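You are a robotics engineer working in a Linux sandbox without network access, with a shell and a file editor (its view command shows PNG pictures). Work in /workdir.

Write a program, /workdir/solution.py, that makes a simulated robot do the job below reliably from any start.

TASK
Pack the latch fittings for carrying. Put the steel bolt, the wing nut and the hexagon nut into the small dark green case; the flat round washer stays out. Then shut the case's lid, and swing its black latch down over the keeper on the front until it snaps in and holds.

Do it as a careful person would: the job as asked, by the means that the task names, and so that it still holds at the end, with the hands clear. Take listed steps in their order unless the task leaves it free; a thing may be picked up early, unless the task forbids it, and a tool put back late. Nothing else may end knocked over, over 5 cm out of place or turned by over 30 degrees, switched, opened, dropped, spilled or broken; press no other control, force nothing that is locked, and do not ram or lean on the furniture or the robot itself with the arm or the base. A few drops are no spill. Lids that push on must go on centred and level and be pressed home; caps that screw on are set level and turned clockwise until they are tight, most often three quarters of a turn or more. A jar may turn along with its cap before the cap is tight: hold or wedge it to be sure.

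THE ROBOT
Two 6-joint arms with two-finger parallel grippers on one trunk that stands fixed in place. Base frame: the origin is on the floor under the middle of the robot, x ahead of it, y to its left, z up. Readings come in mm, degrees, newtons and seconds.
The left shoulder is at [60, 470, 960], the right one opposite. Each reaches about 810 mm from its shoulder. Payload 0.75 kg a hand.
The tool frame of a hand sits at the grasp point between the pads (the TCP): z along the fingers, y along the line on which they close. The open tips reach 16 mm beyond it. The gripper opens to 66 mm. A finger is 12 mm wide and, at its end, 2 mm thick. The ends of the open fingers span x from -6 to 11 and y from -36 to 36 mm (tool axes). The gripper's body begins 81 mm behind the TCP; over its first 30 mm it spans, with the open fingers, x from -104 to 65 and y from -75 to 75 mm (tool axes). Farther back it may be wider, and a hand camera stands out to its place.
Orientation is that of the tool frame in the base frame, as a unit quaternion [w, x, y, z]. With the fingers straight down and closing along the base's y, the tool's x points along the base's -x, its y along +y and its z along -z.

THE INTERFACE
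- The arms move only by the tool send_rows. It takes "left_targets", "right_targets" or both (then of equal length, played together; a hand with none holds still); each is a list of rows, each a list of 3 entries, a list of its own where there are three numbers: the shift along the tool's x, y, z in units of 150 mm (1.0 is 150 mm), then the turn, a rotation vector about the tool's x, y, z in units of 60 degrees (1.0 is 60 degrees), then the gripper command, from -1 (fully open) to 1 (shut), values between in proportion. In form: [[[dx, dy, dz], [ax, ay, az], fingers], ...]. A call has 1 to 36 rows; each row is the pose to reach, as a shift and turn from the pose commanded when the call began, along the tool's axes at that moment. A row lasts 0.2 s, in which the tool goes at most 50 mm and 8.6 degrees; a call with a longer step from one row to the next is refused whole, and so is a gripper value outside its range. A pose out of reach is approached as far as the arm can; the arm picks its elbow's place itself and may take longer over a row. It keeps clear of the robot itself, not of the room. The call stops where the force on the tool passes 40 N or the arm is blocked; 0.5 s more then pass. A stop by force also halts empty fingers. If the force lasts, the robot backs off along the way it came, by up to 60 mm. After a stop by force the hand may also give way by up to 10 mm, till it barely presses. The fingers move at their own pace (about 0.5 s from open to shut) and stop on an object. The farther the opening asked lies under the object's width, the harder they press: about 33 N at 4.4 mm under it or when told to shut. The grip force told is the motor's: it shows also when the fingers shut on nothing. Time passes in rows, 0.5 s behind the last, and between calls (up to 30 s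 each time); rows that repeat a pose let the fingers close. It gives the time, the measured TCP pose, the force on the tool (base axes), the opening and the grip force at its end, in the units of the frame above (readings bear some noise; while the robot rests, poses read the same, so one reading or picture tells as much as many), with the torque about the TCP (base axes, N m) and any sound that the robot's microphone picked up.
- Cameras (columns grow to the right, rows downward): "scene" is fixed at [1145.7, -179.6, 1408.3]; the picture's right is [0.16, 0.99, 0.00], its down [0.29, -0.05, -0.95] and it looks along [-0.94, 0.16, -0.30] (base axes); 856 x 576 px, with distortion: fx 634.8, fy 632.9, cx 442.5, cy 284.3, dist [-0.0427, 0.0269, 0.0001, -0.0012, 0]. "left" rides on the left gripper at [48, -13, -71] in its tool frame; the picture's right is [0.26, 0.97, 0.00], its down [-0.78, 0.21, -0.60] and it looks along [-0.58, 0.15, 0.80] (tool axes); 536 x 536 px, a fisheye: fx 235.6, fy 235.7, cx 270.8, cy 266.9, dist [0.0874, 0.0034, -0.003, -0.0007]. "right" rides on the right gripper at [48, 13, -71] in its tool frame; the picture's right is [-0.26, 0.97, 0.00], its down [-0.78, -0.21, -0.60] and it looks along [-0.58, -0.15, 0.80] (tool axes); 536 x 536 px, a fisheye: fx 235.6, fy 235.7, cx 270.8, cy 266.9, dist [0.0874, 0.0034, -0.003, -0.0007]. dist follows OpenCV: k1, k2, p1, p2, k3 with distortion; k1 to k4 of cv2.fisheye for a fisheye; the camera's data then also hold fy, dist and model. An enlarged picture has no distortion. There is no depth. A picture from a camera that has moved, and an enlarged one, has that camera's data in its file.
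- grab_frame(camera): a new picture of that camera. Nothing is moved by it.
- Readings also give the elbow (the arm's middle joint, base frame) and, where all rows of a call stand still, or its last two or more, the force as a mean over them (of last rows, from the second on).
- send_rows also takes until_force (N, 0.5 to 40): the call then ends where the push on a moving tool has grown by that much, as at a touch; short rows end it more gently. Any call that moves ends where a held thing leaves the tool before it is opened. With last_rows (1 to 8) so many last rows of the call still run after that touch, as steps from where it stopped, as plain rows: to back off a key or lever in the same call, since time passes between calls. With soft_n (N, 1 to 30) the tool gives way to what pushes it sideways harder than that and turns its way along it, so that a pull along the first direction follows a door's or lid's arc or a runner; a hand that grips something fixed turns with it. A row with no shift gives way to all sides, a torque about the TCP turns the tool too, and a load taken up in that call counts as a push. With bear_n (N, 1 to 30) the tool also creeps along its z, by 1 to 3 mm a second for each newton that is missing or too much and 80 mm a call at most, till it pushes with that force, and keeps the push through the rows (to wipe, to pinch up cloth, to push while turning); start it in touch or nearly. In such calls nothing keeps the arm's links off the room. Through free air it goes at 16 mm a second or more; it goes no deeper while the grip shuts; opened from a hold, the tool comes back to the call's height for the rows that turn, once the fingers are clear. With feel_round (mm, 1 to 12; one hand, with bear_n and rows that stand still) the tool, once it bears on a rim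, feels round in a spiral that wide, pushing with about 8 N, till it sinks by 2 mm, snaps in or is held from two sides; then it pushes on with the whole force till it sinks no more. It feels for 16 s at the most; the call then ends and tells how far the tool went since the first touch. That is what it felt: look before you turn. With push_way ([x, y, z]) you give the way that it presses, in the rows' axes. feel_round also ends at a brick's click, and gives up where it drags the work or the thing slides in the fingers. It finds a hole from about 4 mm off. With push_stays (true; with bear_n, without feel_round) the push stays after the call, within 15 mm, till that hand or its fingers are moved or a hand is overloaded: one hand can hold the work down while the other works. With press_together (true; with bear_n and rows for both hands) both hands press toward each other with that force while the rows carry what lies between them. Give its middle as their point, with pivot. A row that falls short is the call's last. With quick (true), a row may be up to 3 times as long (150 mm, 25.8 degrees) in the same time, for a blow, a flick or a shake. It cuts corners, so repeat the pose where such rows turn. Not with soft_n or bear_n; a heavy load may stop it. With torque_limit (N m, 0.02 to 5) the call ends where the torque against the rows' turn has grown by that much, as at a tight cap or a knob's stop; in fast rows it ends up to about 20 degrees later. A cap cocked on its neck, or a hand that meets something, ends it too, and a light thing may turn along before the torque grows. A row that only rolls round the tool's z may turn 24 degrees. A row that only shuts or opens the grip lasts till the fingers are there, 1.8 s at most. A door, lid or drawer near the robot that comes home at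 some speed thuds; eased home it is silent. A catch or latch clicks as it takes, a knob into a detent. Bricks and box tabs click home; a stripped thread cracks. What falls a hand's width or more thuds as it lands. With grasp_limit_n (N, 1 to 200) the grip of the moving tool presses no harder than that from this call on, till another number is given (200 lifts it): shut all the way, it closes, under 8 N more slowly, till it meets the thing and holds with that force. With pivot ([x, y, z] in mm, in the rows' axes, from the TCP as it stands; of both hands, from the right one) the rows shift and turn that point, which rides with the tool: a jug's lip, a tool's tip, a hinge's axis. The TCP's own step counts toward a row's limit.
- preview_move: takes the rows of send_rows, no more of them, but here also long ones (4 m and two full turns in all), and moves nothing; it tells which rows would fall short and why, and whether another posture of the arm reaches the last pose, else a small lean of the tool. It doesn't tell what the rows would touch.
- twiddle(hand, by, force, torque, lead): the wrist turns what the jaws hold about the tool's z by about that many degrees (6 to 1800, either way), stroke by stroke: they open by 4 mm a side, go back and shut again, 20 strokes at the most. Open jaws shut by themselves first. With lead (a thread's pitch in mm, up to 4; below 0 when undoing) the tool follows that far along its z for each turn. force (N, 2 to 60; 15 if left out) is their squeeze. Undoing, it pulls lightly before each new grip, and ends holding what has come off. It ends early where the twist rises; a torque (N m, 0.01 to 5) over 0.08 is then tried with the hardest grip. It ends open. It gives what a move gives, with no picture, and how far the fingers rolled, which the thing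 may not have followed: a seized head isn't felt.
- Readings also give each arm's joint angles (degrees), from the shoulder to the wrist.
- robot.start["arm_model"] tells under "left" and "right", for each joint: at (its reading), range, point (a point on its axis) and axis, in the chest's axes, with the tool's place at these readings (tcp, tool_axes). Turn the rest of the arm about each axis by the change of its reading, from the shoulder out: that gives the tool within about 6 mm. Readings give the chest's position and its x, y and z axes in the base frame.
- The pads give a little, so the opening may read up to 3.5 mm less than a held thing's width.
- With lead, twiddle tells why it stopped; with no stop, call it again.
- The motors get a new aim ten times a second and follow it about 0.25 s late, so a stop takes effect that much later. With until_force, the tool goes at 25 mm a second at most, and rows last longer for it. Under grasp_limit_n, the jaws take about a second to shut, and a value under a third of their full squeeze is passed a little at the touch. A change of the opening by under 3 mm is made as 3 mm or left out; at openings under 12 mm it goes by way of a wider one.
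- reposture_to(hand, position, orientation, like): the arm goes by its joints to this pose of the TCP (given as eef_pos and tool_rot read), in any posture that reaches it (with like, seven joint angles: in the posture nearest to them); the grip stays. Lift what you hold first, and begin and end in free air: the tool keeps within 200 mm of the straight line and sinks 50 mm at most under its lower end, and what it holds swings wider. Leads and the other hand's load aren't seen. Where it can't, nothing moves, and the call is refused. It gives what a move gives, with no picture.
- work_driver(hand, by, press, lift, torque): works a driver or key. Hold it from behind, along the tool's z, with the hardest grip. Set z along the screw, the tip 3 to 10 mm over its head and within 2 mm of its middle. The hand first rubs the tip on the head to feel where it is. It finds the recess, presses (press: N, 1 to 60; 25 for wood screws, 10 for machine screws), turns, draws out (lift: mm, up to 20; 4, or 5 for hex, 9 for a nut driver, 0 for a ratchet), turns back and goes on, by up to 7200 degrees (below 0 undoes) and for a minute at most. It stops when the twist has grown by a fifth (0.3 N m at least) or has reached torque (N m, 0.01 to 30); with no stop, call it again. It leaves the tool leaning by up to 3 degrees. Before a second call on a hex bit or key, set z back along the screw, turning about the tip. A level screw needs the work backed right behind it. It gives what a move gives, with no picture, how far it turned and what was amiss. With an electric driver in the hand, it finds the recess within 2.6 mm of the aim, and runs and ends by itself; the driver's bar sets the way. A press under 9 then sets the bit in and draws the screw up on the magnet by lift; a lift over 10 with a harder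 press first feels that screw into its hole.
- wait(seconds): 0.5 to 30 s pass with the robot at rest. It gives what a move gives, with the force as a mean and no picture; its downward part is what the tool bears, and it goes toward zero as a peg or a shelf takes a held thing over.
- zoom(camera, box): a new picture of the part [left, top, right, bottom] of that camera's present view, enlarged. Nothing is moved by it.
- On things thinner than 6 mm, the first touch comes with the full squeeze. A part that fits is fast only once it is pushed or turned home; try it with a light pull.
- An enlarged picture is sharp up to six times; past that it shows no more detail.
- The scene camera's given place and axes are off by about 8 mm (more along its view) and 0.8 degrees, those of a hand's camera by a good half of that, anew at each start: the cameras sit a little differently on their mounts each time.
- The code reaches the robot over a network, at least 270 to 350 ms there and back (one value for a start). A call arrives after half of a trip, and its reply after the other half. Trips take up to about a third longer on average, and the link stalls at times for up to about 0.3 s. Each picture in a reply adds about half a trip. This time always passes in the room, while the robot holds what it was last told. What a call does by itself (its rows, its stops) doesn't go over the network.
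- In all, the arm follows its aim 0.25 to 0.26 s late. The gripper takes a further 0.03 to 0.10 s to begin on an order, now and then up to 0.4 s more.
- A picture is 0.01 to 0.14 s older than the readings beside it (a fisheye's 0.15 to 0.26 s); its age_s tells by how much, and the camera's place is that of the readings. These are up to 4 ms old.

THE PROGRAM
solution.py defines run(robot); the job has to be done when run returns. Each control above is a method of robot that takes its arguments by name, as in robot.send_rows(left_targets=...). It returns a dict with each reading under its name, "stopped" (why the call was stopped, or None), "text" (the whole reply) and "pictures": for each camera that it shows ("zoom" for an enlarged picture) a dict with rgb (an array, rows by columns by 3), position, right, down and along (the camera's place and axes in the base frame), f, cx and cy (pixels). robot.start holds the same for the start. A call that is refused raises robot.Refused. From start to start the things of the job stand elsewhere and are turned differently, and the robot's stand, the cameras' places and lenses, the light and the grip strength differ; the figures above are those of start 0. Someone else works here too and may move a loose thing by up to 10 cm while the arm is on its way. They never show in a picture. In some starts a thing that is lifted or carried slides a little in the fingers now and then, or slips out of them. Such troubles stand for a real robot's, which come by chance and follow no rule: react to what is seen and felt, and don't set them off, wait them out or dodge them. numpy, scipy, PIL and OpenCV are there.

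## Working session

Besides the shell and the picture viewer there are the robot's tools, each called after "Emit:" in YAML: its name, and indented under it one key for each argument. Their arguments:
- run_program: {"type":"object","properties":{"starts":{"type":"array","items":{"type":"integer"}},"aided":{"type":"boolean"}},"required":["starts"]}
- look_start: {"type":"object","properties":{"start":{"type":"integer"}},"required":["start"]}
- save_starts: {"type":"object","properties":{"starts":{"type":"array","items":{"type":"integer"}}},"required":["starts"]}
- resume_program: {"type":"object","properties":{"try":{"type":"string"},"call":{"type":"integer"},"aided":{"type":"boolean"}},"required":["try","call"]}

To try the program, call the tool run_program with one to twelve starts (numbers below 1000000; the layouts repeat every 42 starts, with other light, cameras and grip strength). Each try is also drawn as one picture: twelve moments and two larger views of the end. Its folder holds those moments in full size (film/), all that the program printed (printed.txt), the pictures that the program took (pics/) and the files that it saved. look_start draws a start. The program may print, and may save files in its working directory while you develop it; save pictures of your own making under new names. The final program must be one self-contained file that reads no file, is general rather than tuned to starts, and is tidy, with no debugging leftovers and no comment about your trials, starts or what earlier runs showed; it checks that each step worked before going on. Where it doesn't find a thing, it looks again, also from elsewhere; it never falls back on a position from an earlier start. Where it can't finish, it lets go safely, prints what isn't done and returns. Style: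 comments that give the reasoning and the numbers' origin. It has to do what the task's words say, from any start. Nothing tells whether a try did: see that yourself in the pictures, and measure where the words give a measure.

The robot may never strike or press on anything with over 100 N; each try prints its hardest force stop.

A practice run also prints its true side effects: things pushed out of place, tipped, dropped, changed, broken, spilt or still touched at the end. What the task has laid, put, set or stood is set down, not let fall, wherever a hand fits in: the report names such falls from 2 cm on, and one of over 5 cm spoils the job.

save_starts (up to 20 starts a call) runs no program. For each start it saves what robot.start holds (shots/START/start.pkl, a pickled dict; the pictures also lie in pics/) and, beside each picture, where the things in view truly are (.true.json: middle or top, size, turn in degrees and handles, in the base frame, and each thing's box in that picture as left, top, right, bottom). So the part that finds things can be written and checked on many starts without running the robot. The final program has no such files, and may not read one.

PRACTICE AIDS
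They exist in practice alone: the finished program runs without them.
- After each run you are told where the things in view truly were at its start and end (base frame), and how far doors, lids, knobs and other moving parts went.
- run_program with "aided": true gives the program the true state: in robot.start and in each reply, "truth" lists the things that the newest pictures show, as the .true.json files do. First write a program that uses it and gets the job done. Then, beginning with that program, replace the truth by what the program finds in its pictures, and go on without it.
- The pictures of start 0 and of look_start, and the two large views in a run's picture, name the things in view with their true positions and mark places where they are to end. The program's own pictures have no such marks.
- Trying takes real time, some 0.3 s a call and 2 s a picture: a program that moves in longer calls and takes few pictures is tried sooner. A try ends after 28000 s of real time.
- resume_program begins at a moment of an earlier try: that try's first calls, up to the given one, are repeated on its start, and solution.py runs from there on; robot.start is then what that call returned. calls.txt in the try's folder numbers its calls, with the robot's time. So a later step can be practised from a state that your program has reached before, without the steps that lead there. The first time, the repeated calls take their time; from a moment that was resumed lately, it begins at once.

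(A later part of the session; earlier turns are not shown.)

```bash
cd /workdir && cat src/a_doc.txt src/a_geometry.py src/b_x_parts.py
```

```text
"""Packs the bolt, the wing nut and the hexagon nut into the small case, shuts its lid and latches it.

The arms are soft and their readings lie some millimetres and degrees off, so every touch is prepared
by a close look with the hand's own camera, in which a model's edges are fitted to the picture.

1. Survey: each hand looks over its half of the board and finds the case and the fittings. The washer
   is recognised too, so that it is neither taken for a nut nor pushed away.
2. Packing: a fitting is looked at again from close by, pinched with the fingertips on the board and set
   down on the case's floor. Where no hand reaches both, the case is slid nearer and later slid back.
   A look into the case, and over the board for whatever doesn't show there, checks the result.
3. Lid: one hand leads it down by the open latch and eases it home. A picture tells that it is shut.
4. Latch: one hand backs the light case, the other swings the latch down and presses until it clicks.
"""
import cv2
import numpy as np
from scipy.ndimage import maximum_filter
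from scipy.spatial import ConvexHull
from scipy.spatial.transform import Rotation

# ---------------------------------------------------------------------------
# Frames and shapes. Lengths are in mm, angles in degrees.
# ---------------------------------------------------------------------------

BOARD_Z = 921.0     # top of the white work board; each look corrects the hand's height over it
UP = np.array([0.0, 0.0, 1.0])


def turn(vector):
    return cv2.Rodrigues(np.radians(np.asarray(vector, float)))[0]


def turn_between(start, end):
    """The rotation vector (base axes) that takes one orientation to another."""
    return Rotation.from_matrix(end @ start.T).as_rotvec(degrees=True)


def yaw_of(R):
    return np.degrees(np.arctan2(R[1, 0], R[0, 0]))


def unit(v):
    v = np.asarray(v, float)
    return v / (np.linalg.norm(v, axis=-1, keepdims=True) + 1e-12)


def wrap(angle, period=360.0):
    return (angle + period / 2) % period - period / 2


class Pose:
    """A rigid frame: origin p, axes R (as columns)."""

    def __init__(self, p, R):
        self.p, self.R = np.array(p, float), np.array(R, float)

    @staticmethod
    def on_board(place):
        """The frame of a thing that stands on the board at (x, y, yaw)."""
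        return Pose([place[0], place[1], BOARD_Z], turn([0, 0, place[2]]))

    def __matmul__(self, other):
        return Pose(self.out(other.p), self.R @ other.R)

    def inverse(self):
        return Pose(-self.p @ self.R, self.R.T)

    def out(self, points):
        return np.asarray(points, float) @ self.R.T + self.p

    def into(self, points):
        return (np.asarray(points, float) - self.p) @ self.R

    def shifted(self, shift):
        return Pose(self.p + shift, self.R)

    def nudged(self, twist):
        """Shifted by twist[:3] and turned about its own origin by twist[3:]."""
        return Pose(self.p + twist[:3], turn(twist[3:6]) @ self.R)

    def twist_to(self, other):
        return np.r_[other.p - self.p, turn_between(self.R, other.R)]


class Solid:
    """A convex piece of a model, able to tell its outline from any viewpoint."""

    def __init__(self, points):
        self.points = np.asarray(points, float)
        hull = ConvexHull(self.points)
        self.faces = hull.equations
        self.planes = np.unique(hull.equations.round(4), axis=0)
        edges = np.array([(corners[k - 1], corners[k - 2], i, j)
                          for i, (corners, beside) in enumerate(zip(hull.simplices, hull.neighbors))
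                          for k, j in enumerate(beside)
                          if j > i and self.faces[i, :3] @ self.faces[j, :3] < 0.99999])
        self.ends, self.sides = self.points[edges[:, :2]], edges[:, 2:]

    def rim(self, eye, step, creases=False):
        """Points on the outline (and on sharp creases that face the eye), with the direction along
        it and the one out of the piece."""
        facing = (self.faces[:, :3] @ eye + self.faces[:, 3] > 0)[self.sides]
        on_rim = facing[:, 0] != facing[:, 1]
        if creases:
            on_rim |= facing.all(1) & (np.prod(self.faces[self.sides, :3], 1).sum(1) < 0.6)
        ends, sides = self.ends[on_rim], self.sides[on_rim]
        reach = np.r_[0, np.cumsum(np.linalg.norm(ends[:, 1] - ends[:, 0], axis=1))]
        at = np.arange(step / 2, reach[-1], step)
        edge = np.searchsorted(reach, at) - 1
        along = unit(ends[edge, 1] - ends[edge, 0])
        points = ends[edge, 0] + along * (at - reach[edge])[:, None]
        outward = unit(np.cross(along, points - eye))
        outward *= np.sign(np.sum(outward * self.faces[sides[edge], :3].sum(1), 1))[:, None]
        return points, along, outward

    def entry(self, eye, points):
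        """Where the ray from the eye through each point enters the piece: 1 at the point, inf if it misses."""
        rate = (points - eye) @ self.planes[:, :3].T
        at = -(self.planes[:, :3] @ eye + self.planes[:, 3]) / np.where(np.abs(rate) < 1e-9, 1e-9, rate)
        enters = np.where(rate < 0, at, 0).max(1)
        return np.where(enters < np.where(rate >= 0, at, np.inf).min(1), enters, np.inf)


def first_entry(solids, eye, points):
    return np.min([np.full(len(points), np.inf)] + [s.entry(eye, points) for s in solids], axis=0)


def outline(solids, eye, step):
    """The outline of several pieces together, as an array of (point, along, outward)."""
    pieces = []
    for solid in solids:
        rim = np.stack(solid.rim(eye, step), 1)
        others = [s for s in solids if s is not solid]
        pieces.append(rim[np.isinf(first_entry(others, eye, rim[:, 0] + 0.3 * step * rim[:, 2]))])
    return np.concatenate(pieces)


def box(x0, x1, y0, y1, z0, z1):
    return np.array([(x, y, z) for x in (x0, x1) for y in (y0, y1) for z in (z0, z1)], float)


def block_distance(points, sides, radius=0.0):
    """How far points lie outside a block (x from, x to, y from, ...) with rounded edges; negative inside."""
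    beyond = [np.abs(points[..., k] - (low + high) / 2) - ((high - low) / 2 - radius)
              for k, (low, high) in enumerate(zip(sides[0::2], sides[1::2]))]
    outside = np.sqrt(sum(np.maximum(b, 0) ** 2 for b in beyond))
    return outside + np.minimum(np.maximum.reduce(beyond), 0) - radius


def rounded_rectangle(x0, x1, half_width, radius, z):
    y = half_width - radius
    corners = ((x1 - radius, y, 0), (x0 + radius, y, 90), (x0 + radius, -y, 180), (x1 - radius, -y, 270))
    return [(cx + radius * np.cos(a), cy + radius * np.sin(a), z)
            for cx, cy, start in corners for a in np.radians(start + np.linspace(0, 90, 5))]


def shell(z_rim, z_end, taper, fillet):
    """One half of the case: a rounded tray that narrows from its rim to its closed end."""
    points = rounded_rectangle(-55.6, 65, 75.1, 14.5, z_rim)
    for a in np.radians([0, 30, 60, 90]):
        cut = fillet * (1 - np.cos(a))
        z = z_end + np.sign(z_rim - z_end) * fillet * (1 - np.sin(a))
        points += rounded_rectangle(-55.6 + taper + cut, 65 - taper - cut, 75.1 - taper - cut, 14.5 - cut, z)
    return np.array(points)


# The case, measured on enlarged pictures. Its frame stands on the board under its middle, with x
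# from the keeper to the hinge. Lid and latch are given as they lie when shut.
HINGE = np.array([69.0, 0.0, 76.0])
LATCH_PIVOT = np.array([-61.0, 0.0, 86.0])
LID_OPEN, LATCH_OPEN = 105.0, 80.0
RIM_Z, LID_TOP_Z, FLOOR_Z = 75.0, 101.0, 3.0
BODY = [Solid(p) for p in (
    shell(RIM_Z, 0, 5.3, 7.4),
    box(-65, -50, -63, 63, 64, RIM_Z),              # the keeper
    box(-43, 53, -77.6, 77.6, 63.5, RIM_Z),         # ledges along the sides
    box(-56, -50, 63, 67.5, 12, 62), box(-56, -50, -67.5, -63, 12, 62))]   # ribs on the front
LID = [shell(75.8, LID_TOP_Z, 6.6, 12), box(-64.6, -50, -21.5, 21.5, 81, 90)]
LATCH = [box(-71, -67.3, -16, 16, 43, 87.5), box(-67.3, -57.5, -16, 16, 56, 59)]


def lid_frame(lid):
    R = turn([0, lid, 0])
    return Pose(HINGE - R @ HINGE, R)


def latch_frame(lid, latch):
    R = turn([0, latch, 0])
    return lid_frame(lid) @ Pose(LATCH_PIVOT - R @ LATCH_PIVOT, R)


def case_solids(lid):
    return BODY + [Solid(lid_frame(lid).out(p)) for p in LID]


def latch_solids(lid, latch):
    return [Solid(latch_frame(lid, latch).out(p)) for p in LATCH]


# A finger in the tool frame, measured on the hand cameras' pictures: sections (z, x from, x to,
# y from, y to), with y counted outward from the pad. The middle of the tips lies beside the TCP.
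FINGER = np.array([(16, -0.1, 9.8, 0.2, 1.9), (-24, -14, 18.5, 3.6, 19.3), (-54, -26, 27, 4, 27), (-70, -26, 24, 4, 27)])
TIP = np.array([4.9, 0.0, 16.0])
FULL_GAP = 66.0


def finger_solids(gap, sections):
    return [Solid([(x, side * (gap / 2 + y), z) for z, x0, x1, y0, y1 in sections for x in (x0, x1) for y in (y0, y1)])
            for side in (1, -1)]


# ---------------------------------------------------------------------------
# The arms: links of 306, 300 and 200 mm with a spherical wrist, as in the robot's arm model.
# Joint angles are counted as for the right arm; the third, fixed joint is left out.
# ---------------------------------------------------------------------------

SHOULDER = {"left": np.array([60.0, 470.0, 960.0]), "right": np.array([60.0, -470.0, 960.0])}
UPPER_ARM, FOREARM, WRIST_TO_TCP = np.array([60.0, 0.0, 300.0]), 300.0, 200.0
TOOL_ON_WRIST = np.array([[0.0, 0, 1], [0, 1, 0], [-1, 0, 0]])


def forward(hand, q):
    """The tool's pose, and the axis and a point of each joint."""
    p, R, axes, points = SHOULDER[hand], np.eye(3), [], []
    links = ((2, q[0], 0), (1, q[1], UPPER_ARM), (1, q[2] - 90, [FOREARM, 0, 0]),
             (0, q[3], 0), (1, q[4], 0), (0, q[5], [WRIST_TO_TCP, 0, 0]))
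    for axis, angle, link in links:
        axes.append(R[:, axis])
        points.append(p)
        R = R @ turn(np.eye(3)[axis] * angle)
        p = p + R @ (np.zeros(3) + link)
    return Pose(p, R @ TOOL_ON_WRIST), np.array(axes), np.array(points)


def inverse(hand, pose):
    """Joint angles for a pose (elbow up, wrist bent down), and how much shorter the arm is than when
    straight. A pose out of reach is approached as far as the elbow's end allows."""
    wrist = pose.p - WRIST_TO_TCP * pose.R[:, 2] - SHOULDER[hand]
    upper, span = np.linalg.norm(UPPER_ARM), np.linalg.norm(wrist)
    spare = upper + FOREARM - span
    span = min(span, upper + FOREARM - 6)
    rise = np.degrees(np.arctan2(wrist[2], np.hypot(wrist[0], wrist[1])))
    at_shoulder = np.degrees(np.arccos(np.clip((upper ** 2 + span ** 2 - FOREARM ** 2) / (2 * upper * span), -1, 1)))
    at_wrist = np.degrees(np.arccos(np.clip((FOREARM ** 2 + span ** 2 - upper ** 2) / (2 * FOREARM * span), -1, 1)))
    q0 = np.degrees(np.arctan2(wrist[1], wrist[0]))
    q1 = np.degrees(np.arctan2(UPPER_ARM[2], UPPER_ARM[0])) - rise - at_shoulder
    forearm_dip = at_wrist - rise
    M = (turn([0, 0, q0]) @ turn([0, forearm_dip, 0])).T @ pose.R @ TOOL_ON_WRIST.T
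    wrist_angles = np.degrees([np.arctan2(M[1, 0], -M[2, 0]), np.arccos(np.clip(M[0, 0], -1, 1)),
                               np.arctan2(M[0, 1], M[0, 2])])
    return np.r_[q0, q1, forearm_dip - q1 + 90, wrist_angles], spare


def joint_jacobian(hand, q):
    """How a degree at each joint shifts (mm) and turns (degrees) the tool."""
    tool, axes, points = forward(hand, q)
    return np.r_[np.radians(np.cross(axes, tool.p - points)).T, axes.T]


# ---------------------------------------------------------------------------
# The fittings: their shapes, and finding them in pictures
# ---------------------------------------------------------------------------

def circle(radius, z, count=24):
    a = np.linspace(0, 2 * np.pi, count, endpoint=False)
    return np.c_[radius * np.cos(a), radius * np.sin(a), np.full(count, z)]


def hexagon(across_flats, z):
    return circle(across_flats / np.sqrt(3), z, 6)


class Shape:
    """A fitting in one of the ways it can rest.

    It is built round the z axis from convex pieces and a bore (radius, length), then turned by `lean`
    and set on z = 0, with the point `grip_at` up its axis over the origin. There it is gripped along
    y, where it is `width` wide. It looks the same every `period` degrees of yaw.
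    """

    def __init__(self, name, pieces, bore, lean, grip_at, width, period, toppled=False):
        R = Rotation.from_euler("xyz", lean, degrees=True).as_matrix()
        drop = min((piece @ R.T)[:, 2].min() for piece in pieces)
        self.name, self.bore, self.width, self.period, self.toppled = name, bore, width, period, toppled
        self.frame = Pose(-np.r_[grip_at * R[:2, 2], drop], R)
        self.solids = [Solid(self.frame.out(piece)) for piece in pieces]
        self.points = np.concatenate([np.r_[solid.points, solid.rim(1000 * UP, 6)[0]] for solid in self.solids])
        self.middle = self.frame.out(grip_at * UP)
        self.sides = tuple(np.c_[self.points.min(0), self.points.max(0)].ravel())

    def edges(self, eye, step):
        """The edges that show from this viewpoint, as an array of (point, along, outward)."""
        found = [np.stack(solid.rim(eye, step, creases=True), 1) for solid in self.solids]
        if self.bore:
            radius, length = self.bore
            outward = circle(1, 0, int(2 * np.pi * radius / step))
            mouth = length * (self.frame.into(eye)[2] > length / 2)
            found.append(np.stack([self.frame.out(radius * outward + mouth * UP),
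                                   np.cross(UP, outward) @ self.frame.R.T, outward @ self.frame.R.T], 1))
        found = np.concatenate(found)
        return found[first_entry(self.solids, eye, found[:, 0] + 0.3 * unit(eye - found[:, 0])) > 1]


# Sizes from enlarged pictures: an M10 bolt and nut, a wing nut 38 mm across and a washer 24 mm across.
BOLT = [np.r_[hexagon(17, 0), hexagon(17, 6.4)], np.r_[circle(4.7, 6.4), circle(4.7, 57.3)]]
NUT = [np.r_[hexagon(17, 0.4), hexagon(17, 7.7)]]
WING = np.r_[[(5.4, 9.1), (7.2, 1.5)], circle(3.7, 0, 16)[:, :2] + 15.3]
WING_NUT = [np.r_[circle(8, 0), circle(6, 8.5)]] + [
    np.array([(side * x, y, z) for x, z in WING for y in (-1.1, 1.1)]) for side in (1, -1)]
WASHER = [np.r_[circle(12.1, 0), circle(12.1, 2.5)]]
SHAPES = [Shape("bolt", BOLT, None, [94.5, 0, 90], 22, 10, 360),       # gripped at its centre of gravity
          Shape("wing nut", WING_NUT, (3.85, 8.5), [0, 0, 0], 5, 14, 180),
          Shape("wing nut", WING_NUT, (3.85, 8.5), [114, 0, 0], 5, 11, 360, toppled=True),      # on hub and wing tips
          Shape("wing nut", WING_NUT, (3.85, 8.5), [180, 0, 0], 5, 14, 180, toppled=True),
          Shape("nut", NUT, (4.35, 8.1), [0, 0, 0], 4, 17, 60),
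          Shape("nut", NUT, (4.35, 8.1), [90, 0, 0], 4, 8, 180, toppled=True),
          Shape("washer", WASHER, (6.4, 2.5), [0, 0, 0], 1, 24, 1)]


class Relief:
    """How much each spot of an enlarged picture looks like an edge of a given direction, from 0 to 1."""

    def __init__(self, picture, per_mm, blur):
        tone = blurred(np.log(picture.rgb.mean(2) + 10), blur * per_mm)
        # In units of the slope that a step of 10 % in brightness has after this blur.
        self.slope = np.dstack(np.gradient(tone)[::-1]) * (2.5 * blur * per_mm / 0.1)

    @staticmethod
    def rate(slope, normal):
        across = np.abs(np.sum(slope * normal, -1))
        along = np.abs(slope[..., 0] * normal[..., 1] - slope[..., 1] * normal[..., 0])
        return np.clip((across - 1.5 * along) / (0.5 + across), 0, 1)


class Part:
    """A fitting that rests at a place (x, y, yaw) on the board."""

    def __init__(self, shape, place):
        self.shape, self.name, self.place = shape, shape.name, np.array(place, float)
        self.frame = Pose.on_board(place)
        self.block = (self.frame, shape.sides + np.tile([4, -4], 3))      # as an obstacle; a brush does it no harm

    def distance(self, points):
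        """How far points lie beside the part's rectangle, seen from above."""
        return block_distance((points[..., :2] - self.place[:2]) @ self.frame.R[:2, :2], self.shape.sides[:4])


class Match(Part):
    """A shape fitted to an enlarged picture. Its score grows with the share of its edges that the
    picture bears out and with their length: the right shape gets 3.5 to 7, wrong ones under 3."""
    SURE = 3.2

    def __init__(self, sight, relief, per_mm, shape, start):
        def edges_of(params):
            view = sight.view(params)
            edges = shape.edges(view.inverse().p, 1.0)
            return edges[sight.past_fingers(view.out(edges[:, 0]))]

        def strength(at, normal):
            return np.sqrt(4 * np.abs(np.sum(sample(relief.slope, at) * normal, -1)))

        prior, covariance = np.r_[sight.error, start], np.diag(np.r_[np.zeros(6), 50, 50, 30] ** 2.0)
        covariance[:6, :6] = sight.covariance
        self.fit = Fit(sight.picture, sight.view, edges_of, strength, prior, covariance, prior,
                       per_mm * np.array([1.2, 0.9, 0.7, 0.6]), worth=8)
        super().__init__(shape, self.fit.params[6:])
        self.doubt = np.sqrt(np.trace(self.fit.covariance[6:8, 6:8]))      # of its place, in mm
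        self.score, edges, view = 0.0, edges_of(self.fit.params), sight.view(self.fit.params)
        if self.fit.found and len(edges):
            at, normal = drawn(sight.picture, view, edges)
            rates = relief.rate(sample(relief.slope, at), normal) * sight.picture.shows(at)
            # Chance alone gives a rate of 0.1. The plain outlines of toppled parts match by chance more often.
            self.score = float((rates.mean() - 0.1) * np.sqrt(len(rates))) - 0.8 * shape.toppled
            if shape.name == "bolt":        # any rod has two straight edges; the thread tells the bolt
                self.score += 0.5 if self.ripple(sight.picture, view) > 2.5 else -3
            else:                           # a straight edge, such as the board's, bears out one direction only
                crosswise = np.abs(normal @ np.linalg.eigh((normal * rates[:, None]).T @ normal)[1][:, 1]) < 0.8
                self.score -= 12 * max(0.0, 0.22 - rates[crosswise].sum() / max(crosswise.sum(), 1))

    def ripple(self, picture, view):
        """How far the thread's pitch of 1.5 mm stands out in the spectrum of the brightness along the
        shank: fourfold or more on the bolt, hardly at all on plain or speckled things."""
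        eye, ring = self.shape.frame.into(view.inverse().p), circle(4.7, 0, 16)
        facing = ring[np.argsort(-ring[:, :2] @ eye[:2])[:5]]
        lines = facing[:, None] + np.arange(12, 51, 0.25)[:, None] * UP
        tone = sample(np.log(picture.rgb.mean(2) + 10), picture.pixels(view.out(self.shape.frame.out(lines))))
        tone = (tone - tone.mean(1, keepdims=True)) * np.hanning(tone.shape[1])
        power, off = (np.abs(np.fft.rfft(tone, 512)) ** 2).mean(0), np.abs(np.fft.rfftfreq(512, 0.25) - 1 / 1.5)
        return np.sqrt(power[off < 0.1].max() / (power[(off > 0.15) & (off < 0.37)].mean() + 1e-9))


def oddness(sight, match):
    """How unlike bare steel on the plain board a match looks, in points of its score. Beside the board
    lie tools whose edges fit by chance, and the case's corners can look like a nut."""
    picture, view, per_mm = sight.picture, sight.view(match.fit.params), sight.per_mm(match.frame.p)
    outside = np.ones(picture.rgb.shape[:2], np.uint8)
    for solid in match.shape.solids:
        cv2.fillConvexPoly(outside, cv2.convexHull(picture.pixels(view.out(solid.points)).astype(np.int32)), 0)
    away, green = cv2.distanceTransform(outside, cv2.DIST_L2, 5) / per_mm, sight.greenness()
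    own, round_it = away == 0, (away > 2.5) & (away < 16) & (cv2.dilate(green, np.ones((int(3 * per_mm) + 1,) * 2)) < 0.3)
    if own.sum() < 10 or round_it.sum() < 10 or green[own].mean() > 0.25:
        return np.inf
    colour = np.log(blurred(picture.rgb, 0.5 * per_mm) + 10)
    tone = colour.mean(2)
    tint = colour - tone[..., None]
    tint -= np.median(tint[round_it], 0)
    busy = np.linalg.norm(Relief(picture, per_mm, 0.4).slope[round_it], axis=1) > 0.6
    # Real fittings stay within these bounds: the share of other colours and of edges round them, and
    # how much more coloured and darker than the board they are.
    measures = [(np.abs(tint[round_it]).max(1) > 0.05).mean(), busy.mean(),
                np.abs(np.median(tint[own], 0)).max(), np.median(tone[round_it]) - np.median(tone[own])]
    return float(np.maximum(measures - np.array([0.01, 0.12, 0.04, 0.5]), 0) @ [5, 8, 20, 5])


def likely_places(sight, shape, slope, scale, around, reach):
    """The places within `reach` mm of a spot where a shape's edges lie best on the slopes, which are
    those of the picture shrunk by `scale` to 2 pixels a millimetre."""
    span, margin = int(2 * reach), int(2 * reach) + 150
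    maps = [np.pad(cv2.dilate(Relief.rate(slope, normal).astype(np.float32), np.ones((2, 2))), margin)
            for normal in circle(1, 0, 24)[:12, :2]]        # one map for each of 12 edge directions
    yaws, scores = np.arange(0, shape.period, 4 if shape.name == "bolt" else 7.5), []
    for yaw in yaws:
        view = sight.camera().inverse() @ Pose.on_board([*around, yaw])
        at, normal = drawn(sight.picture, view, shape.edges(view.inverse().p, 1.5))
        corners = np.round((at + 0.5) * scale).astype(int) + margin - span
        corners = np.clip(corners, 0, np.array(maps[0].shape[::-1]) - 2 * span - 1)
        kinds = np.round(np.degrees(np.arctan2(normal[:, 1], normal[:, 0])) / 15).astype(int) % 12
        scores.append(sum(maps[k][y:y + 2 * span + 1, x:x + 2 * span + 1] for (x, y), k in zip(corners, kinds)) / len(at))
    scores, middle = np.array(scores), sight.pixels([*around, BOARD_Z + shape.middle[2]])
    peaks = np.argwhere(scores == maximum_filter(scores, 3, mode="wrap"))
    return [[*sight.board_points(middle + (np.array([x, y]) - span) / scale, shape.middle[2])[:2], yaws[i]]
            for i, y, x in peaks[np.argsort(-scores[tuple(peaks.T)])[:5]]]


def match_shapes(sight, shapes, around, reach):
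    """Each shape at its best place within `reach` mm of a spot on the board."""
    per_mm = sight.per_mm([*around, BOARD_Z])
    coarse, fine = (Relief(sight.picture, per_mm, blur) for blur in (0.55, 0.3))       # coarse smooths a thread away
    slope = cv2.resize(coarse.slope, None, fx=2 / per_mm, fy=2 / per_mm, interpolation=cv2.INTER_AREA)
    matches = []
    for shape in shapes:
        relief, farther = (coarse, 18) if shape.name == "bolt" else (fine, 0)       # a bolt may be noticed by its tip
        matches.append(max((Match(sight, relief, per_mm, shape, start)
                            for start in likely_places(sight, shape, slope, 2 / per_mm, around, reach + farther)),
                           key=lambda match: match.score))
    return matches


def recognise(sight, around, reach, expected=None, on_board=True):
    """The fittings that an enlarged picture surely shows near a spot. A shape that is expected there
    needs less proof."""
    matches, found = match_shapes(sight, SHAPES, around, reach), []
    for match in matches:
        match.score += 0.8 * (match.shape is expected)
        match.score -= oddness(sight, match) if on_board and match.score > Match.SURE else 0
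    for match in sorted(matches, key=lambda match: -match.score):
        taken = any(other.name == match.name or other.distance(match.place) < 4 for other in found)
        if match.score > Match.SURE and not taken:
            found.append(match)
    return found


class BoardMap:
    """A wide picture redrawn as a map of the board's plane, with what is white board and what is hidden."""
    CELL, CORNER, SIZE = 1.5, np.array([150.0, -500.0]), (450, 610)     # covers all that the arms can reach

    def __init__(self, sight, case, lid, known=()):
        points = np.c_[self.CORNER + self.CELL * grid(*map(np.arange, self.SIZE)), np.full(np.prod(self.SIZE), BOARD_Z)]
        points = points.reshape(*self.SIZE, 3)
        pixels = sight.pixels(points)
        colour = sample(sight.picture.rgb, pixels) / sight.board_colour()
        self.tone = np.log(colour.mean(2) + 0.05)

        few, eye = points[1::3, 1::3], sight.camera()
        solids = case_solids(lid) + latch_solids(lid, LATCH_OPEN)
        clear = first_entry(solids, case.into(eye.p), case.into(few.reshape(-1, 3))) > 1
        clear &= sight.past_fingers(eye.into(few.reshape(-1, 3)))
        for part in known:
            clear &= first_entry(part.shape.solids, part.frame.into(eye.p), part.frame.into(few.reshape(-1, 3))) > 1
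        clear = cv2.resize(clear.reshape(few.shape[:2]).astype(np.uint8), self.SIZE[::-1], interpolation=cv2.INTER_NEAREST)
        self.clear = (cv2.erode(clear, np.ones((7, 7))) > 0) & sight.picture.shows(pixels)
        self.clear &= blurred(cv2.dilate(sample(sight.greenness(), pixels), np.ones((7, 7))), 1.0) < 0.3
        # Shadows darken the board to about half and leave it grey; the bench round it is wood.
        tint = blurred(np.log(colour + 0.05) - self.tone[..., None], 1.0)
        self.white = self.clear & (np.abs(tint).max(2) < 0.07) & (self.tone > np.log(0.4))

    def cells(self, points):
        return ((np.asarray(points)[..., :2] - self.CORNER) / self.CELL)[..., ::-1]

    def marks(self):
        """Places where something small lies on plain white board, the clearest first. A small thing
        has slopes of brightness in every direction; the edge of a shadow or of the board has one."""
        dx, dy = (slope * self.clear for slope in np.gradient(blurred(self.tone, 0.7)))
        xx, yy, xy = (blurred(product, 4.0) for product in (dx * dx, dy * dy, dx * dy))
        weakest = np.sqrt(np.maximum((xx + yy) / 2 - np.hypot((xx - yy) / 2, xy), 0))
        busy, found = np.hypot(dx, dy), []
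        for peak in np.argwhere((weakest == cv2.dilate(weakest, np.ones((21, 21)))) & (weakest > 0.012)):
            spot = self.CORNER + self.CELL * peak
            rings = spot + np.concatenate([circle(radius, 0, 60)[:, :2] for radius in (24, 32, 40, 48)])
            clear, white, around = (sample(layer.astype(np.float32), self.cells(rings))
                                    for layer in (self.clear, self.white, busy))
            if clear.mean() > 0.3 and white.sum() > 0.6 * clear.sum():
                clearness = weakest[tuple(peak)] / (0.005 + np.percentile(around[clear > 0.5], 85))
                found.append((clearness * white.sum() / clear.sum(), spot))
        return sorted((entry for entry in found if entry[0] > 0.45), key=lambda entry: -entry[0])
```

```bash
cd /workdir && cat src/e_job.py
```

```text
# ---------------------------------------------------------------------------
# The job
# ---------------------------------------------------------------------------

FITTINGS = ("bolt", "wing nut", "nut")      # the largest first, while the case has the most room


class Unfinished(Exception):
    """The job can't go on; the message says why."""


class Bench:
    """What is known about the things on the board, and the ways of looking at them."""

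    def __init__(self, robot):
        self.link, self.belief = Link(robot), Belief()
        self.arms = {hand: Arm(self.link, self.belief, hand) for hand in SHOULDER}
        self.at_work = set()                        # the hands that are away from their rest
        self.fixtures = []                          # blocks beside the board, known once the case is found
        self.lid, self.latch = LID_OPEN, LATCH_OPEN
        self.loose, self.packed = {}, {}            # parts by name: on the board, and in the case's frame
        self.nearest_x = np.inf                     # the board reaches at least this near, for a part lay there

    @property
    def case(self):
        return self.belief.case

    @property
    def case_place(self):
        return self.belief.mean[:3].copy()

    @property
    def missing(self):
        return [name for name in FITTINGS if name not in self.loose and name not in self.packed]

    def room(self, but=None):
        parts = [part.block for part in self.loose.values() if part.name != but]
        return Room(self.case, self.lid, self.latch, parts + self.fixtures)

    def use(self, *hands):
        """The first of these arms; any other goes back to its rest, out of the way."""
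        for hand in sorted(self.at_work - set(hands)):
            self.arms[hand].travel(self.arms[hand].home, self.room())
        self.at_work = set(hands)
        return self.arms[hands[0]] if hands else None

    def see_case(self, arm, sight=None, lids=()):
        """Corrects the belief from a picture, and tells whether the case was made out in it. It is
        sought where it should be, then a little beside that and, from far enough off, anywhere, since
        someone may have moved it. Of the angles in `lids`, the one that fits best is taken as the lid's."""
        sight = sight or arm.look()
        self.belief.loosen_case(1, 0.5)
        H = self.belief.selector(arm.hand, arm.reading)
        stages = [(0, 0, 12), (25, 8, 30)] if self.fixtures else []        # mm, degrees, the most surprise
        if sight.camera().p[2] > BOARD_Z + 300:
            stages.append((100, 20, 40))
        for moved, turned, most_surprise in stages:
            covariance = H @ self.belief.covariance @ H.T + np.diag(np.r_[np.zeros(6), moved, moved, turned] ** 2)
            fits = {lid: fit_case(sight, lid, H @ self.belief.mean, covariance, search=moved > 50)
                    for lid in lids or [self.lid]}
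            lid, fit = max(fits.items(), key=lambda entry: entry[1].found * entry[1].share if entry[1] else 0)
            note("case", arm.hand, moved, [(k, f.found, f.seen) for k, f in fits.items() if f], fit and fit.found and (round(fit.surprise), fit.params - H @ self.belief.mean))
            # A right fit finds over 60 % of the outline in the picture, a wrong one under 45 %.
            if fit and fit.found >= 60 and fit.share > 0.55 and fit.surprise < most_surprise:
                self.belief.loosen_case(moved, turned)
                self.belief.absorb(H, fit.params, fit.covariance)
                sight.error, sight.covariance, self.lid = fit.params[:6], fit.covariance[:6, :6], lid
                self.fixtures = self.fixtures or [(Pose(self.case.p, np.eye(3)), BENCH_TOOLS)]
                return True
        return False

    def find_case(self, arm, lids=()):
        """Seeks the case from high up, turning the hand if it doesn't show."""
        for swing in (0, -30, 30):
            arm.travel(overview(arm.hand, swing), self.room())
            if self.see_case(arm, lids=lids):
                return True
        return False

    def check_case(self, arm, lids=()):
        """A look at the case from where the hand is, else from a little farther off, else from high up."""
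        if self.see_case(arm, lids=lids):
            return
        arm.travel(drawn_back(arm.hand, arm.pose, 80), self.room())
        if not self.see_case(arm, lids=lids) and not self.find_case(arm, lids):
            raise Unfinished("the case is no longer to be seen")

    def case_stays(self, arm):
        """A last look before touching the case: whether it still stands where it was."""
        believed = self.case_place
        return self.see_case(arm) and np.linalg.norm(self.case_place - believed) < 10

    def approach(self, arm, pose):
        """Brings a hand to a pose in the case's frame and checks the case's place from there. False if
        the hand has lost its load, or the case has been moved so that what was planned no longer holds."""
        planned = self.case_place
        arm.travel(self.case @ pose, self.room())
        if arm.dropped:
            return False
        self.check_case(arm)
        if np.linalg.norm(self.case_place - planned) > 20:
            return False
        if np.linalg.norm(arm.pose.p - self.case.out(pose.p)) > 30:
            arm.travel(self.case @ pose, self.room())
        return not arm.dropped and np.linalg.norm(arm.pose.p - self.case.out(pose.p)) < 30

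    def seat_camera(self, arm):
        """Learns how the camera sits on the hand, with the fingertips before the board beside the case."""
        fits = []
        for ahead, aside in ((-60, 230), (0, 190), (50, 240)):
            x, y = self.case.p[:2]
            spot = np.array([min(x, 400) + ahead, np.clip(y + arm.side * aside, -380, 310), BOARD_Z])
            R = pointing(bearing(arm.hand, spot), 15)
            arm.travel(at_tip(spot - 100 * R @ unit(TIP - arm.mount.p), R), self.room())
            sight = arm.look()
            fits.append(fit_mount(sight.picture, arm.mount, arm.gap))
            note("mount", arm.hand, fits[-1].params, fits[-1].found, fits[-1].seen)
            if fits[-1].share > 0.9:
                break
        best = max(fits, key=lambda fit: fit.found)
        if best.share > 0.7:
            arm.mount = arm.mount.nudged(best.params)
            self.belief.loosen_arm(arm.hand, 2)     # what was learnt so far took the camera's error for the arm's
        self.see_case(arm, arm.sight(sight.picture))

    def examine(self, arm, spot, expected=None):
        """Enlarges a spot of the board and notes the fittings there. Of two sightings of one fitting the
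        more exact one holds; if they are far apart, the surer one."""
        found = recognise(arm.zoom([*spot[:2], BOARD_Z + 5], 62), spot[:2], 28, expected)
        note("examine", arm.hand, spot[:2], [(part.name, part.shape.toppled, round(part.score, 1), part.place, round(part.doubt)) for part in found])
        for part in found:
            earlier = self.loose.setdefault(part.name, part)
            same = np.linalg.norm((part.place - earlier.place)[:2]) < 90
            if part.doubt < earlier.doubt if same else part.score > earlier.score:
                self.loose[part.name] = part
            self.nearest_x = min(self.nearest_x, part.place[0] + 2 * part.doubt)
        return found

    def scan(self, arm, sight, most=7):
        """Examines the marks on the board that a wide picture shows, until all parts are known beyond doubt."""
        known = []
        for spot in BoardMap(sight, self.case, self.lid).marks():
            doubtful = any(part.score < Match.SURE + 0.7 for part in self.loose.values())
            if most == 0 or not (self.missing or doubtful or "washer" not in self.loose):
                break
            if all(part.distance(spot) > 15 for part in known + list(self.loose.values())):
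                known += self.examine(arm, spot)
                most -= 1

    def view_of(self, points):
        """The better hand's viewpoint for some points in the case's frame."""
        views = [Viewpoint(hand, arm.mount, self.case.out(points), self.room()) for hand, arm in self.arms.items()]
        return min(views, key=lambda view: view.cost)

    def lookouts(self, thorough):
        """Hands and poses to search from: the overviews, then views of what the case hides."""
        for hand in SHOULDER:
            yield hand, overview(hand)
        if thorough:
            for x, y in ((115, 0), (0, 115), (0, -115), (-110, 0), (170, 130), (170, -130), (230, 0)):
                if (view := self.view_of([[x, y, 5]])).possible:
                    yield view.hand, view.pose
            for hand in SHOULDER:
                for swing in (-35, 35):
                    yield hand, overview(hand, swing)

    def look_from(self, hand, pose):
        arm = self.use(hand)
        arm.opening = FULL_GAP
        arm.travel(pose, self.room())
        sight = arm.look()
        self.see_case(arm, sight)
        return arm, sight

    def search(self, thorough):
        """Looks over the board until no fitting is missing."""
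        lookouts = self.lookouts(thorough)
        while self.missing and (lookout := next(lookouts, None)):
            self.scan(*self.look_from(*lookout))

    def look_inside(self):
        """The fittings that show on the case's floor, by name and in the case's frame."""
        view = self.view_of(grid([-25, 35], [-40, 40], [6]))
        if not view.possible:
            return {}
        arm, _ = self.look_from(view.hand, view.pose)
        found = recognise(arm.zoom(self.case.out([5, 0, 5]), 80), self.case.p[:2], 55, on_board=False)
        places = [self.case.inverse() @ part.frame for part in found]
        note("inside", [(part.name, part.shape.toppled, round(part.score, 1), place.p[:2]) for part, place in zip(found, places)])
        return {part.name: Part(part.shape, [*place.p[:2], yaw_of(place.R)]) for part, place in zip(found, places)
                if part.name in FITTINGS and block_distance(place.p, CAVITY) < 0}

    def survey(self):
        """The first look round, in which each hand also learns its camera's seat."""
        if not any(self.find_case(self.use(hand)) for hand in ("right", "left")):
            raise Unfinished("the case was not found")
        for hand in ("right", "left"):
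            self.scan(*self.look_from(hand, overview(hand)))
            self.seat_camera(self.arms[hand])
        self.search(thorough=True)


class Packer(Bench):
    """Puts the fittings into the case."""

    def __init__(self, robot):
        super().__init__(robot)
        self.slid = np.zeros(3)     # how far the hands have moved the case from where it stood
        self.slipped = set()        # the fittings that fell from the fingers over the case and weren't seen since

    def pack_all(self):
        """Packs what lies on the board and checks the result, until that check turns up nothing more."""
        try:
            for _ in range(3):
                self.pack_loose()
                self.take_stock()
                if self.loose.keys().isdisjoint(FITTINGS):
                    break
        finally:
            self.restore_case()
        if outside := [name for name in FITTINGS if name not in self.packed]:
            raise Unfinished("these are not in the case: " + ", ".join(outside))
        for name in sorted(self.slipped):
            print(f"The {name} slipped out over the case and wasn't seen again. It may not be inside.")

    def pack_loose(self):
        """Up to five attempts at each fitting that isn't known to be in the case."""
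        for name in FITTINGS:
            for _ in range(5):
                if name in self.missing:
                    self.search(thorough=True)
                if name not in self.loose:
                    break
                self.pack(name)

    def take_stock(self):
        """Checks the case's contents. A fitting that was let go inside but doesn't show may lie against
        another; it counts as packed unless it turns up on the board."""
        released, self.packed = self.packed, self.look_inside()
        self.slipped -= self.packed.keys()
        self.search(thorough=bool(self.slipped))
        self.packed = {**released, **self.packed}

    def pack(self, name):
        """One attempt. What it changes is noted in `loose` and `packed`."""
        grasp = self.choose_grasp(name)
        grasp = grasp and self.pick(grasp)
        if grasp:
            arm = self.arms[grasp.hand]
            try:
                self.set_down(arm, grasp)
            finally:
                if len(arm.load):
                    self.give_up(arm, grasp)

    def choose_grasp(self, name):
        """The easier hand's grasp. Where neither hand can well both take the part and reach into the
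        case, or the part lies under the open lid, the case is slid to a better place first."""
        for may_slide in (True, False):
            grasps = [Grasp(hand, self.loose[name], self.room(but=name)).choose() for hand in SHOULDER]
            cost, grasp = min(((g.cost + stretch_cost(g.hand, self.case), g) for g in grasps), key=lambda entry: entry[0])
            note("grasp", name, grasp.hand, round(cost, 1), grasp.values, round(grasp.free), round(grasp.slack))
            if not may_slide or cost < 4.2:
                break
            # The case stays on the board if it comes 45 mm nearer than it stood, or as near as a part lay.
            least_x = min(self.case_place[0] - self.slid[0] - 45, self.nearest_x + 10)
            slides = [Slide(g, self.case_place, list(self.loose.values()), least_x) for g in grasps if g.free > 0]
            slide = min(slides, key=lambda slide: slide.cost, default=None)
            if not slide or slide.cost > cost - 1:
                break
            if not self.slide(slide.place - self.case_place):
                return None
        return grasp if grasp.possible else None

    def slide(self, change):
        """Slides the open case by its side wall. Tells whether it got hold of it."""
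        arm = self.use(slide_cost(self.case_place, self.case_place + change, self.loose.values())[1])
        grip = wall_grip(arm.hand)
        above = grip.shifted(-55 * grip.R[:, 2])
        arm.opening = WALL_OPENING
        if not self.approach(arm, above):
            return False
        start = self.case_place
        arm.settle(self.case @ above)
        arm.glide(self.case @ grip)
        arm.set_opening(0, grasp_limit_n=15)        # ample for the light case, and kind to its plastic
        note("wall", arm.gap, change, (arm.pose.p - self.case.out(grip.p)))
        held = arm.gap > 1.5 and np.linalg.norm(arm.pose.p - self.case.out(grip.p)) < 15
        if held:
            steps = int(np.linalg.norm(change * [1, 1, 2]) / 7) + 3
            arm.follow([arm.aim(Pose.on_board(start + share * change) @ grip) for share in eased(steps)], rest=1)
            dragged = arm.pose @ grip.inverse()
            self.belief.mean[:3] = [*dragged.p[:2], yaw_of(dragged.R)]
            self.slid += self.case_place - start
        self.belief.loosen_case(6, 4)
        arm.set_opening(WALL_OPENING, grasp_limit_n=200)
        arm.glide(self.case @ above)
        believed = self.case_place
        self.check_case(arm)
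        if held and np.linalg.norm(self.case_place - believed) < 30:      # more would be someone else's doing
            self.slid += self.case_place - believed
        note("slid", self.slid)
        return held

    def restore_case(self):
        """Slides the case back to about where it stood."""
        for _ in range(3):
            if np.linalg.norm(self.slid * [1, 1, 1.5]) < 24:
                return
            start, parts = self.case_place, self.loose.values()

            def cost(off):
                return slide_cost(start, start - self.slid + off, parts)[0] + (np.linalg.norm(off * [1, 1, 2]) / 28) ** 4

            self.slide(cheapest(cost, [(-22, 22), (-22, 22), (-8, 8)], tries=60) - self.slid)

    def look_for(self, arm, part):
        """A close look at a part, where it should be and then round there. None if it is gone."""
        del self.loose[part.name]
        for match in self.examine(arm, part.place, part.shape):
            if match.name == part.name:
                H = self.belief.selector(arm.hand, arm.reading)[:6]
                self.belief.absorb(H, match.fit.params[:6], match.fit.covariance[:6, :6])
                return match
        self.scan(arm, arm.look(), most=4)
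        return self.loose.get(part.name)

    def pick(self, grasp):
        """Takes a part from the board. Gives the grasp as it was made, or None."""
        arm, name = self.use(grasp.hand), grasp.part.name
        for _ in range(4):
            arm.opening = grasp.opening
            arm.travel(grasp.before, self.room())
            part = self.look_for(arm, grasp.part)
            if not part or np.linalg.norm(part.place[:2] - grasp.part.place[:2]) > 40:
                return None
            grasp = Grasp(arm.hand, part, self.room(but=name)).choose(grasp)
            if not grasp.possible:
                return None
            if np.linalg.norm(arm.pose.twist_to(grasp.before) * [1, 1, 1, 2, 2, 2]) < 25:
                break
        else:
            return None
        arm.opening = grasp.opening
        arm.settle(grasp.before)
        self.touch_down(arm, grasp.pose)
        if abs(grasp.pose.R[2, 1]) > 0.08:      # on a slope the lower fingertip rises as it closes
            arm.set_opening(part.shape.width + 7)
            self.touch_down(arm, arm.pose)
        arm.set_opening(0)
        note("gripped", name, arm.gap)
        if not 0.45 * part.shape.width < arm.gap < 20:      # all three are narrower than the washer
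            arm.set_opening(grasp.opening)
            arm.glide(grasp.before)
            return None
        del self.loose[name]
        self.packed.pop(name, None)
        self.slipped.discard(name)
        arm.load = grasp.held.out(part.shape.points)
        arm.glide(grasp.before)
        return grasp

    @staticmethod
    def touch_down(arm, pose):
        """Lowers the fingertips until the board stops them, then lets up until they press with a few newtons."""
        for depth in (5, 10, 15):
            arm.glide(pose.shifted(-depth * UP), 45)
            note("  touch", depth, pose.R.T @ (arm.pose.p - pose.p), (arm.pose.p - pose.p)[2].round(1))
            if arm.pose.p[2] > pose.p[2] - depth + 3:
                break
        arm.play(arm.pressing([np.zeros(3)], [-3 * UP]))

    def set_down(self, arm, grasp):
        """Sets the held part down on the case's floor, if it can."""
        for _ in range(3):
            if arm.dropped:
                return
            placing = Placing(grasp, self.room(), list(self.packed.values()), len(self.packed) < len(FITTINGS) - 1)
            note("placing", round(placing.cost, 1), np.array([placing.free, placing.slack, placing.fall, placing.apart]), placing.rest.place)
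            if not placing.possible:
                return
            if not self.approach(arm, placing.entry):
                continue
            entry, pose = self.case @ placing.entry, self.case @ placing.pose
            arm.settle(entry)
            arm.glide(pose)
            arm.settle(pose, 3)
            note("  down", arm.pose.p - pose.p, arm.gap)
            # A hand that something has stopped higher up would let the part fall too far.
            if arm.dropped or arm.pose.p[2] - pose.p[2] + placing.fall < 42:
                arm.set_opening(max(placing.opening, arm.gap + 8))
                self.packed[grasp.part.name] = placing.rest
                note("packed", grasp.part.name)
            arm.glide(entry)
            if not len(arm.load):
                return

    def give_up(self, arm, grasp):
        """Lays a part back where it was taken. If it has slipped out, looks round for it instead."""
        if not arm.dropped:
            arm.travel(grasp.before, self.room())
        if arm.dropped:
            under = self.case.into(arm.pose.out(TIP))
            note("DROPPED", grasp.part.name, under)
            if block_distance(under, CAVITY) < 40:      # the hand stops a little beyond where it fell
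                self.packed[grasp.part.name] = Part(grasp.part.shape, [*np.clip(under[:2], -40, 40), 0])
                self.slipped.add(grasp.part.name)
            arm.set_opening(grasp.opening)
            self.scan(arm, arm.look(), most=3)
        else:
            self.touch_down(arm, grasp.pose)
            self.loose[grasp.part.name] = grasp.part
            arm.set_opening(grasp.opening)
            arm.glide(grasp.before)
```

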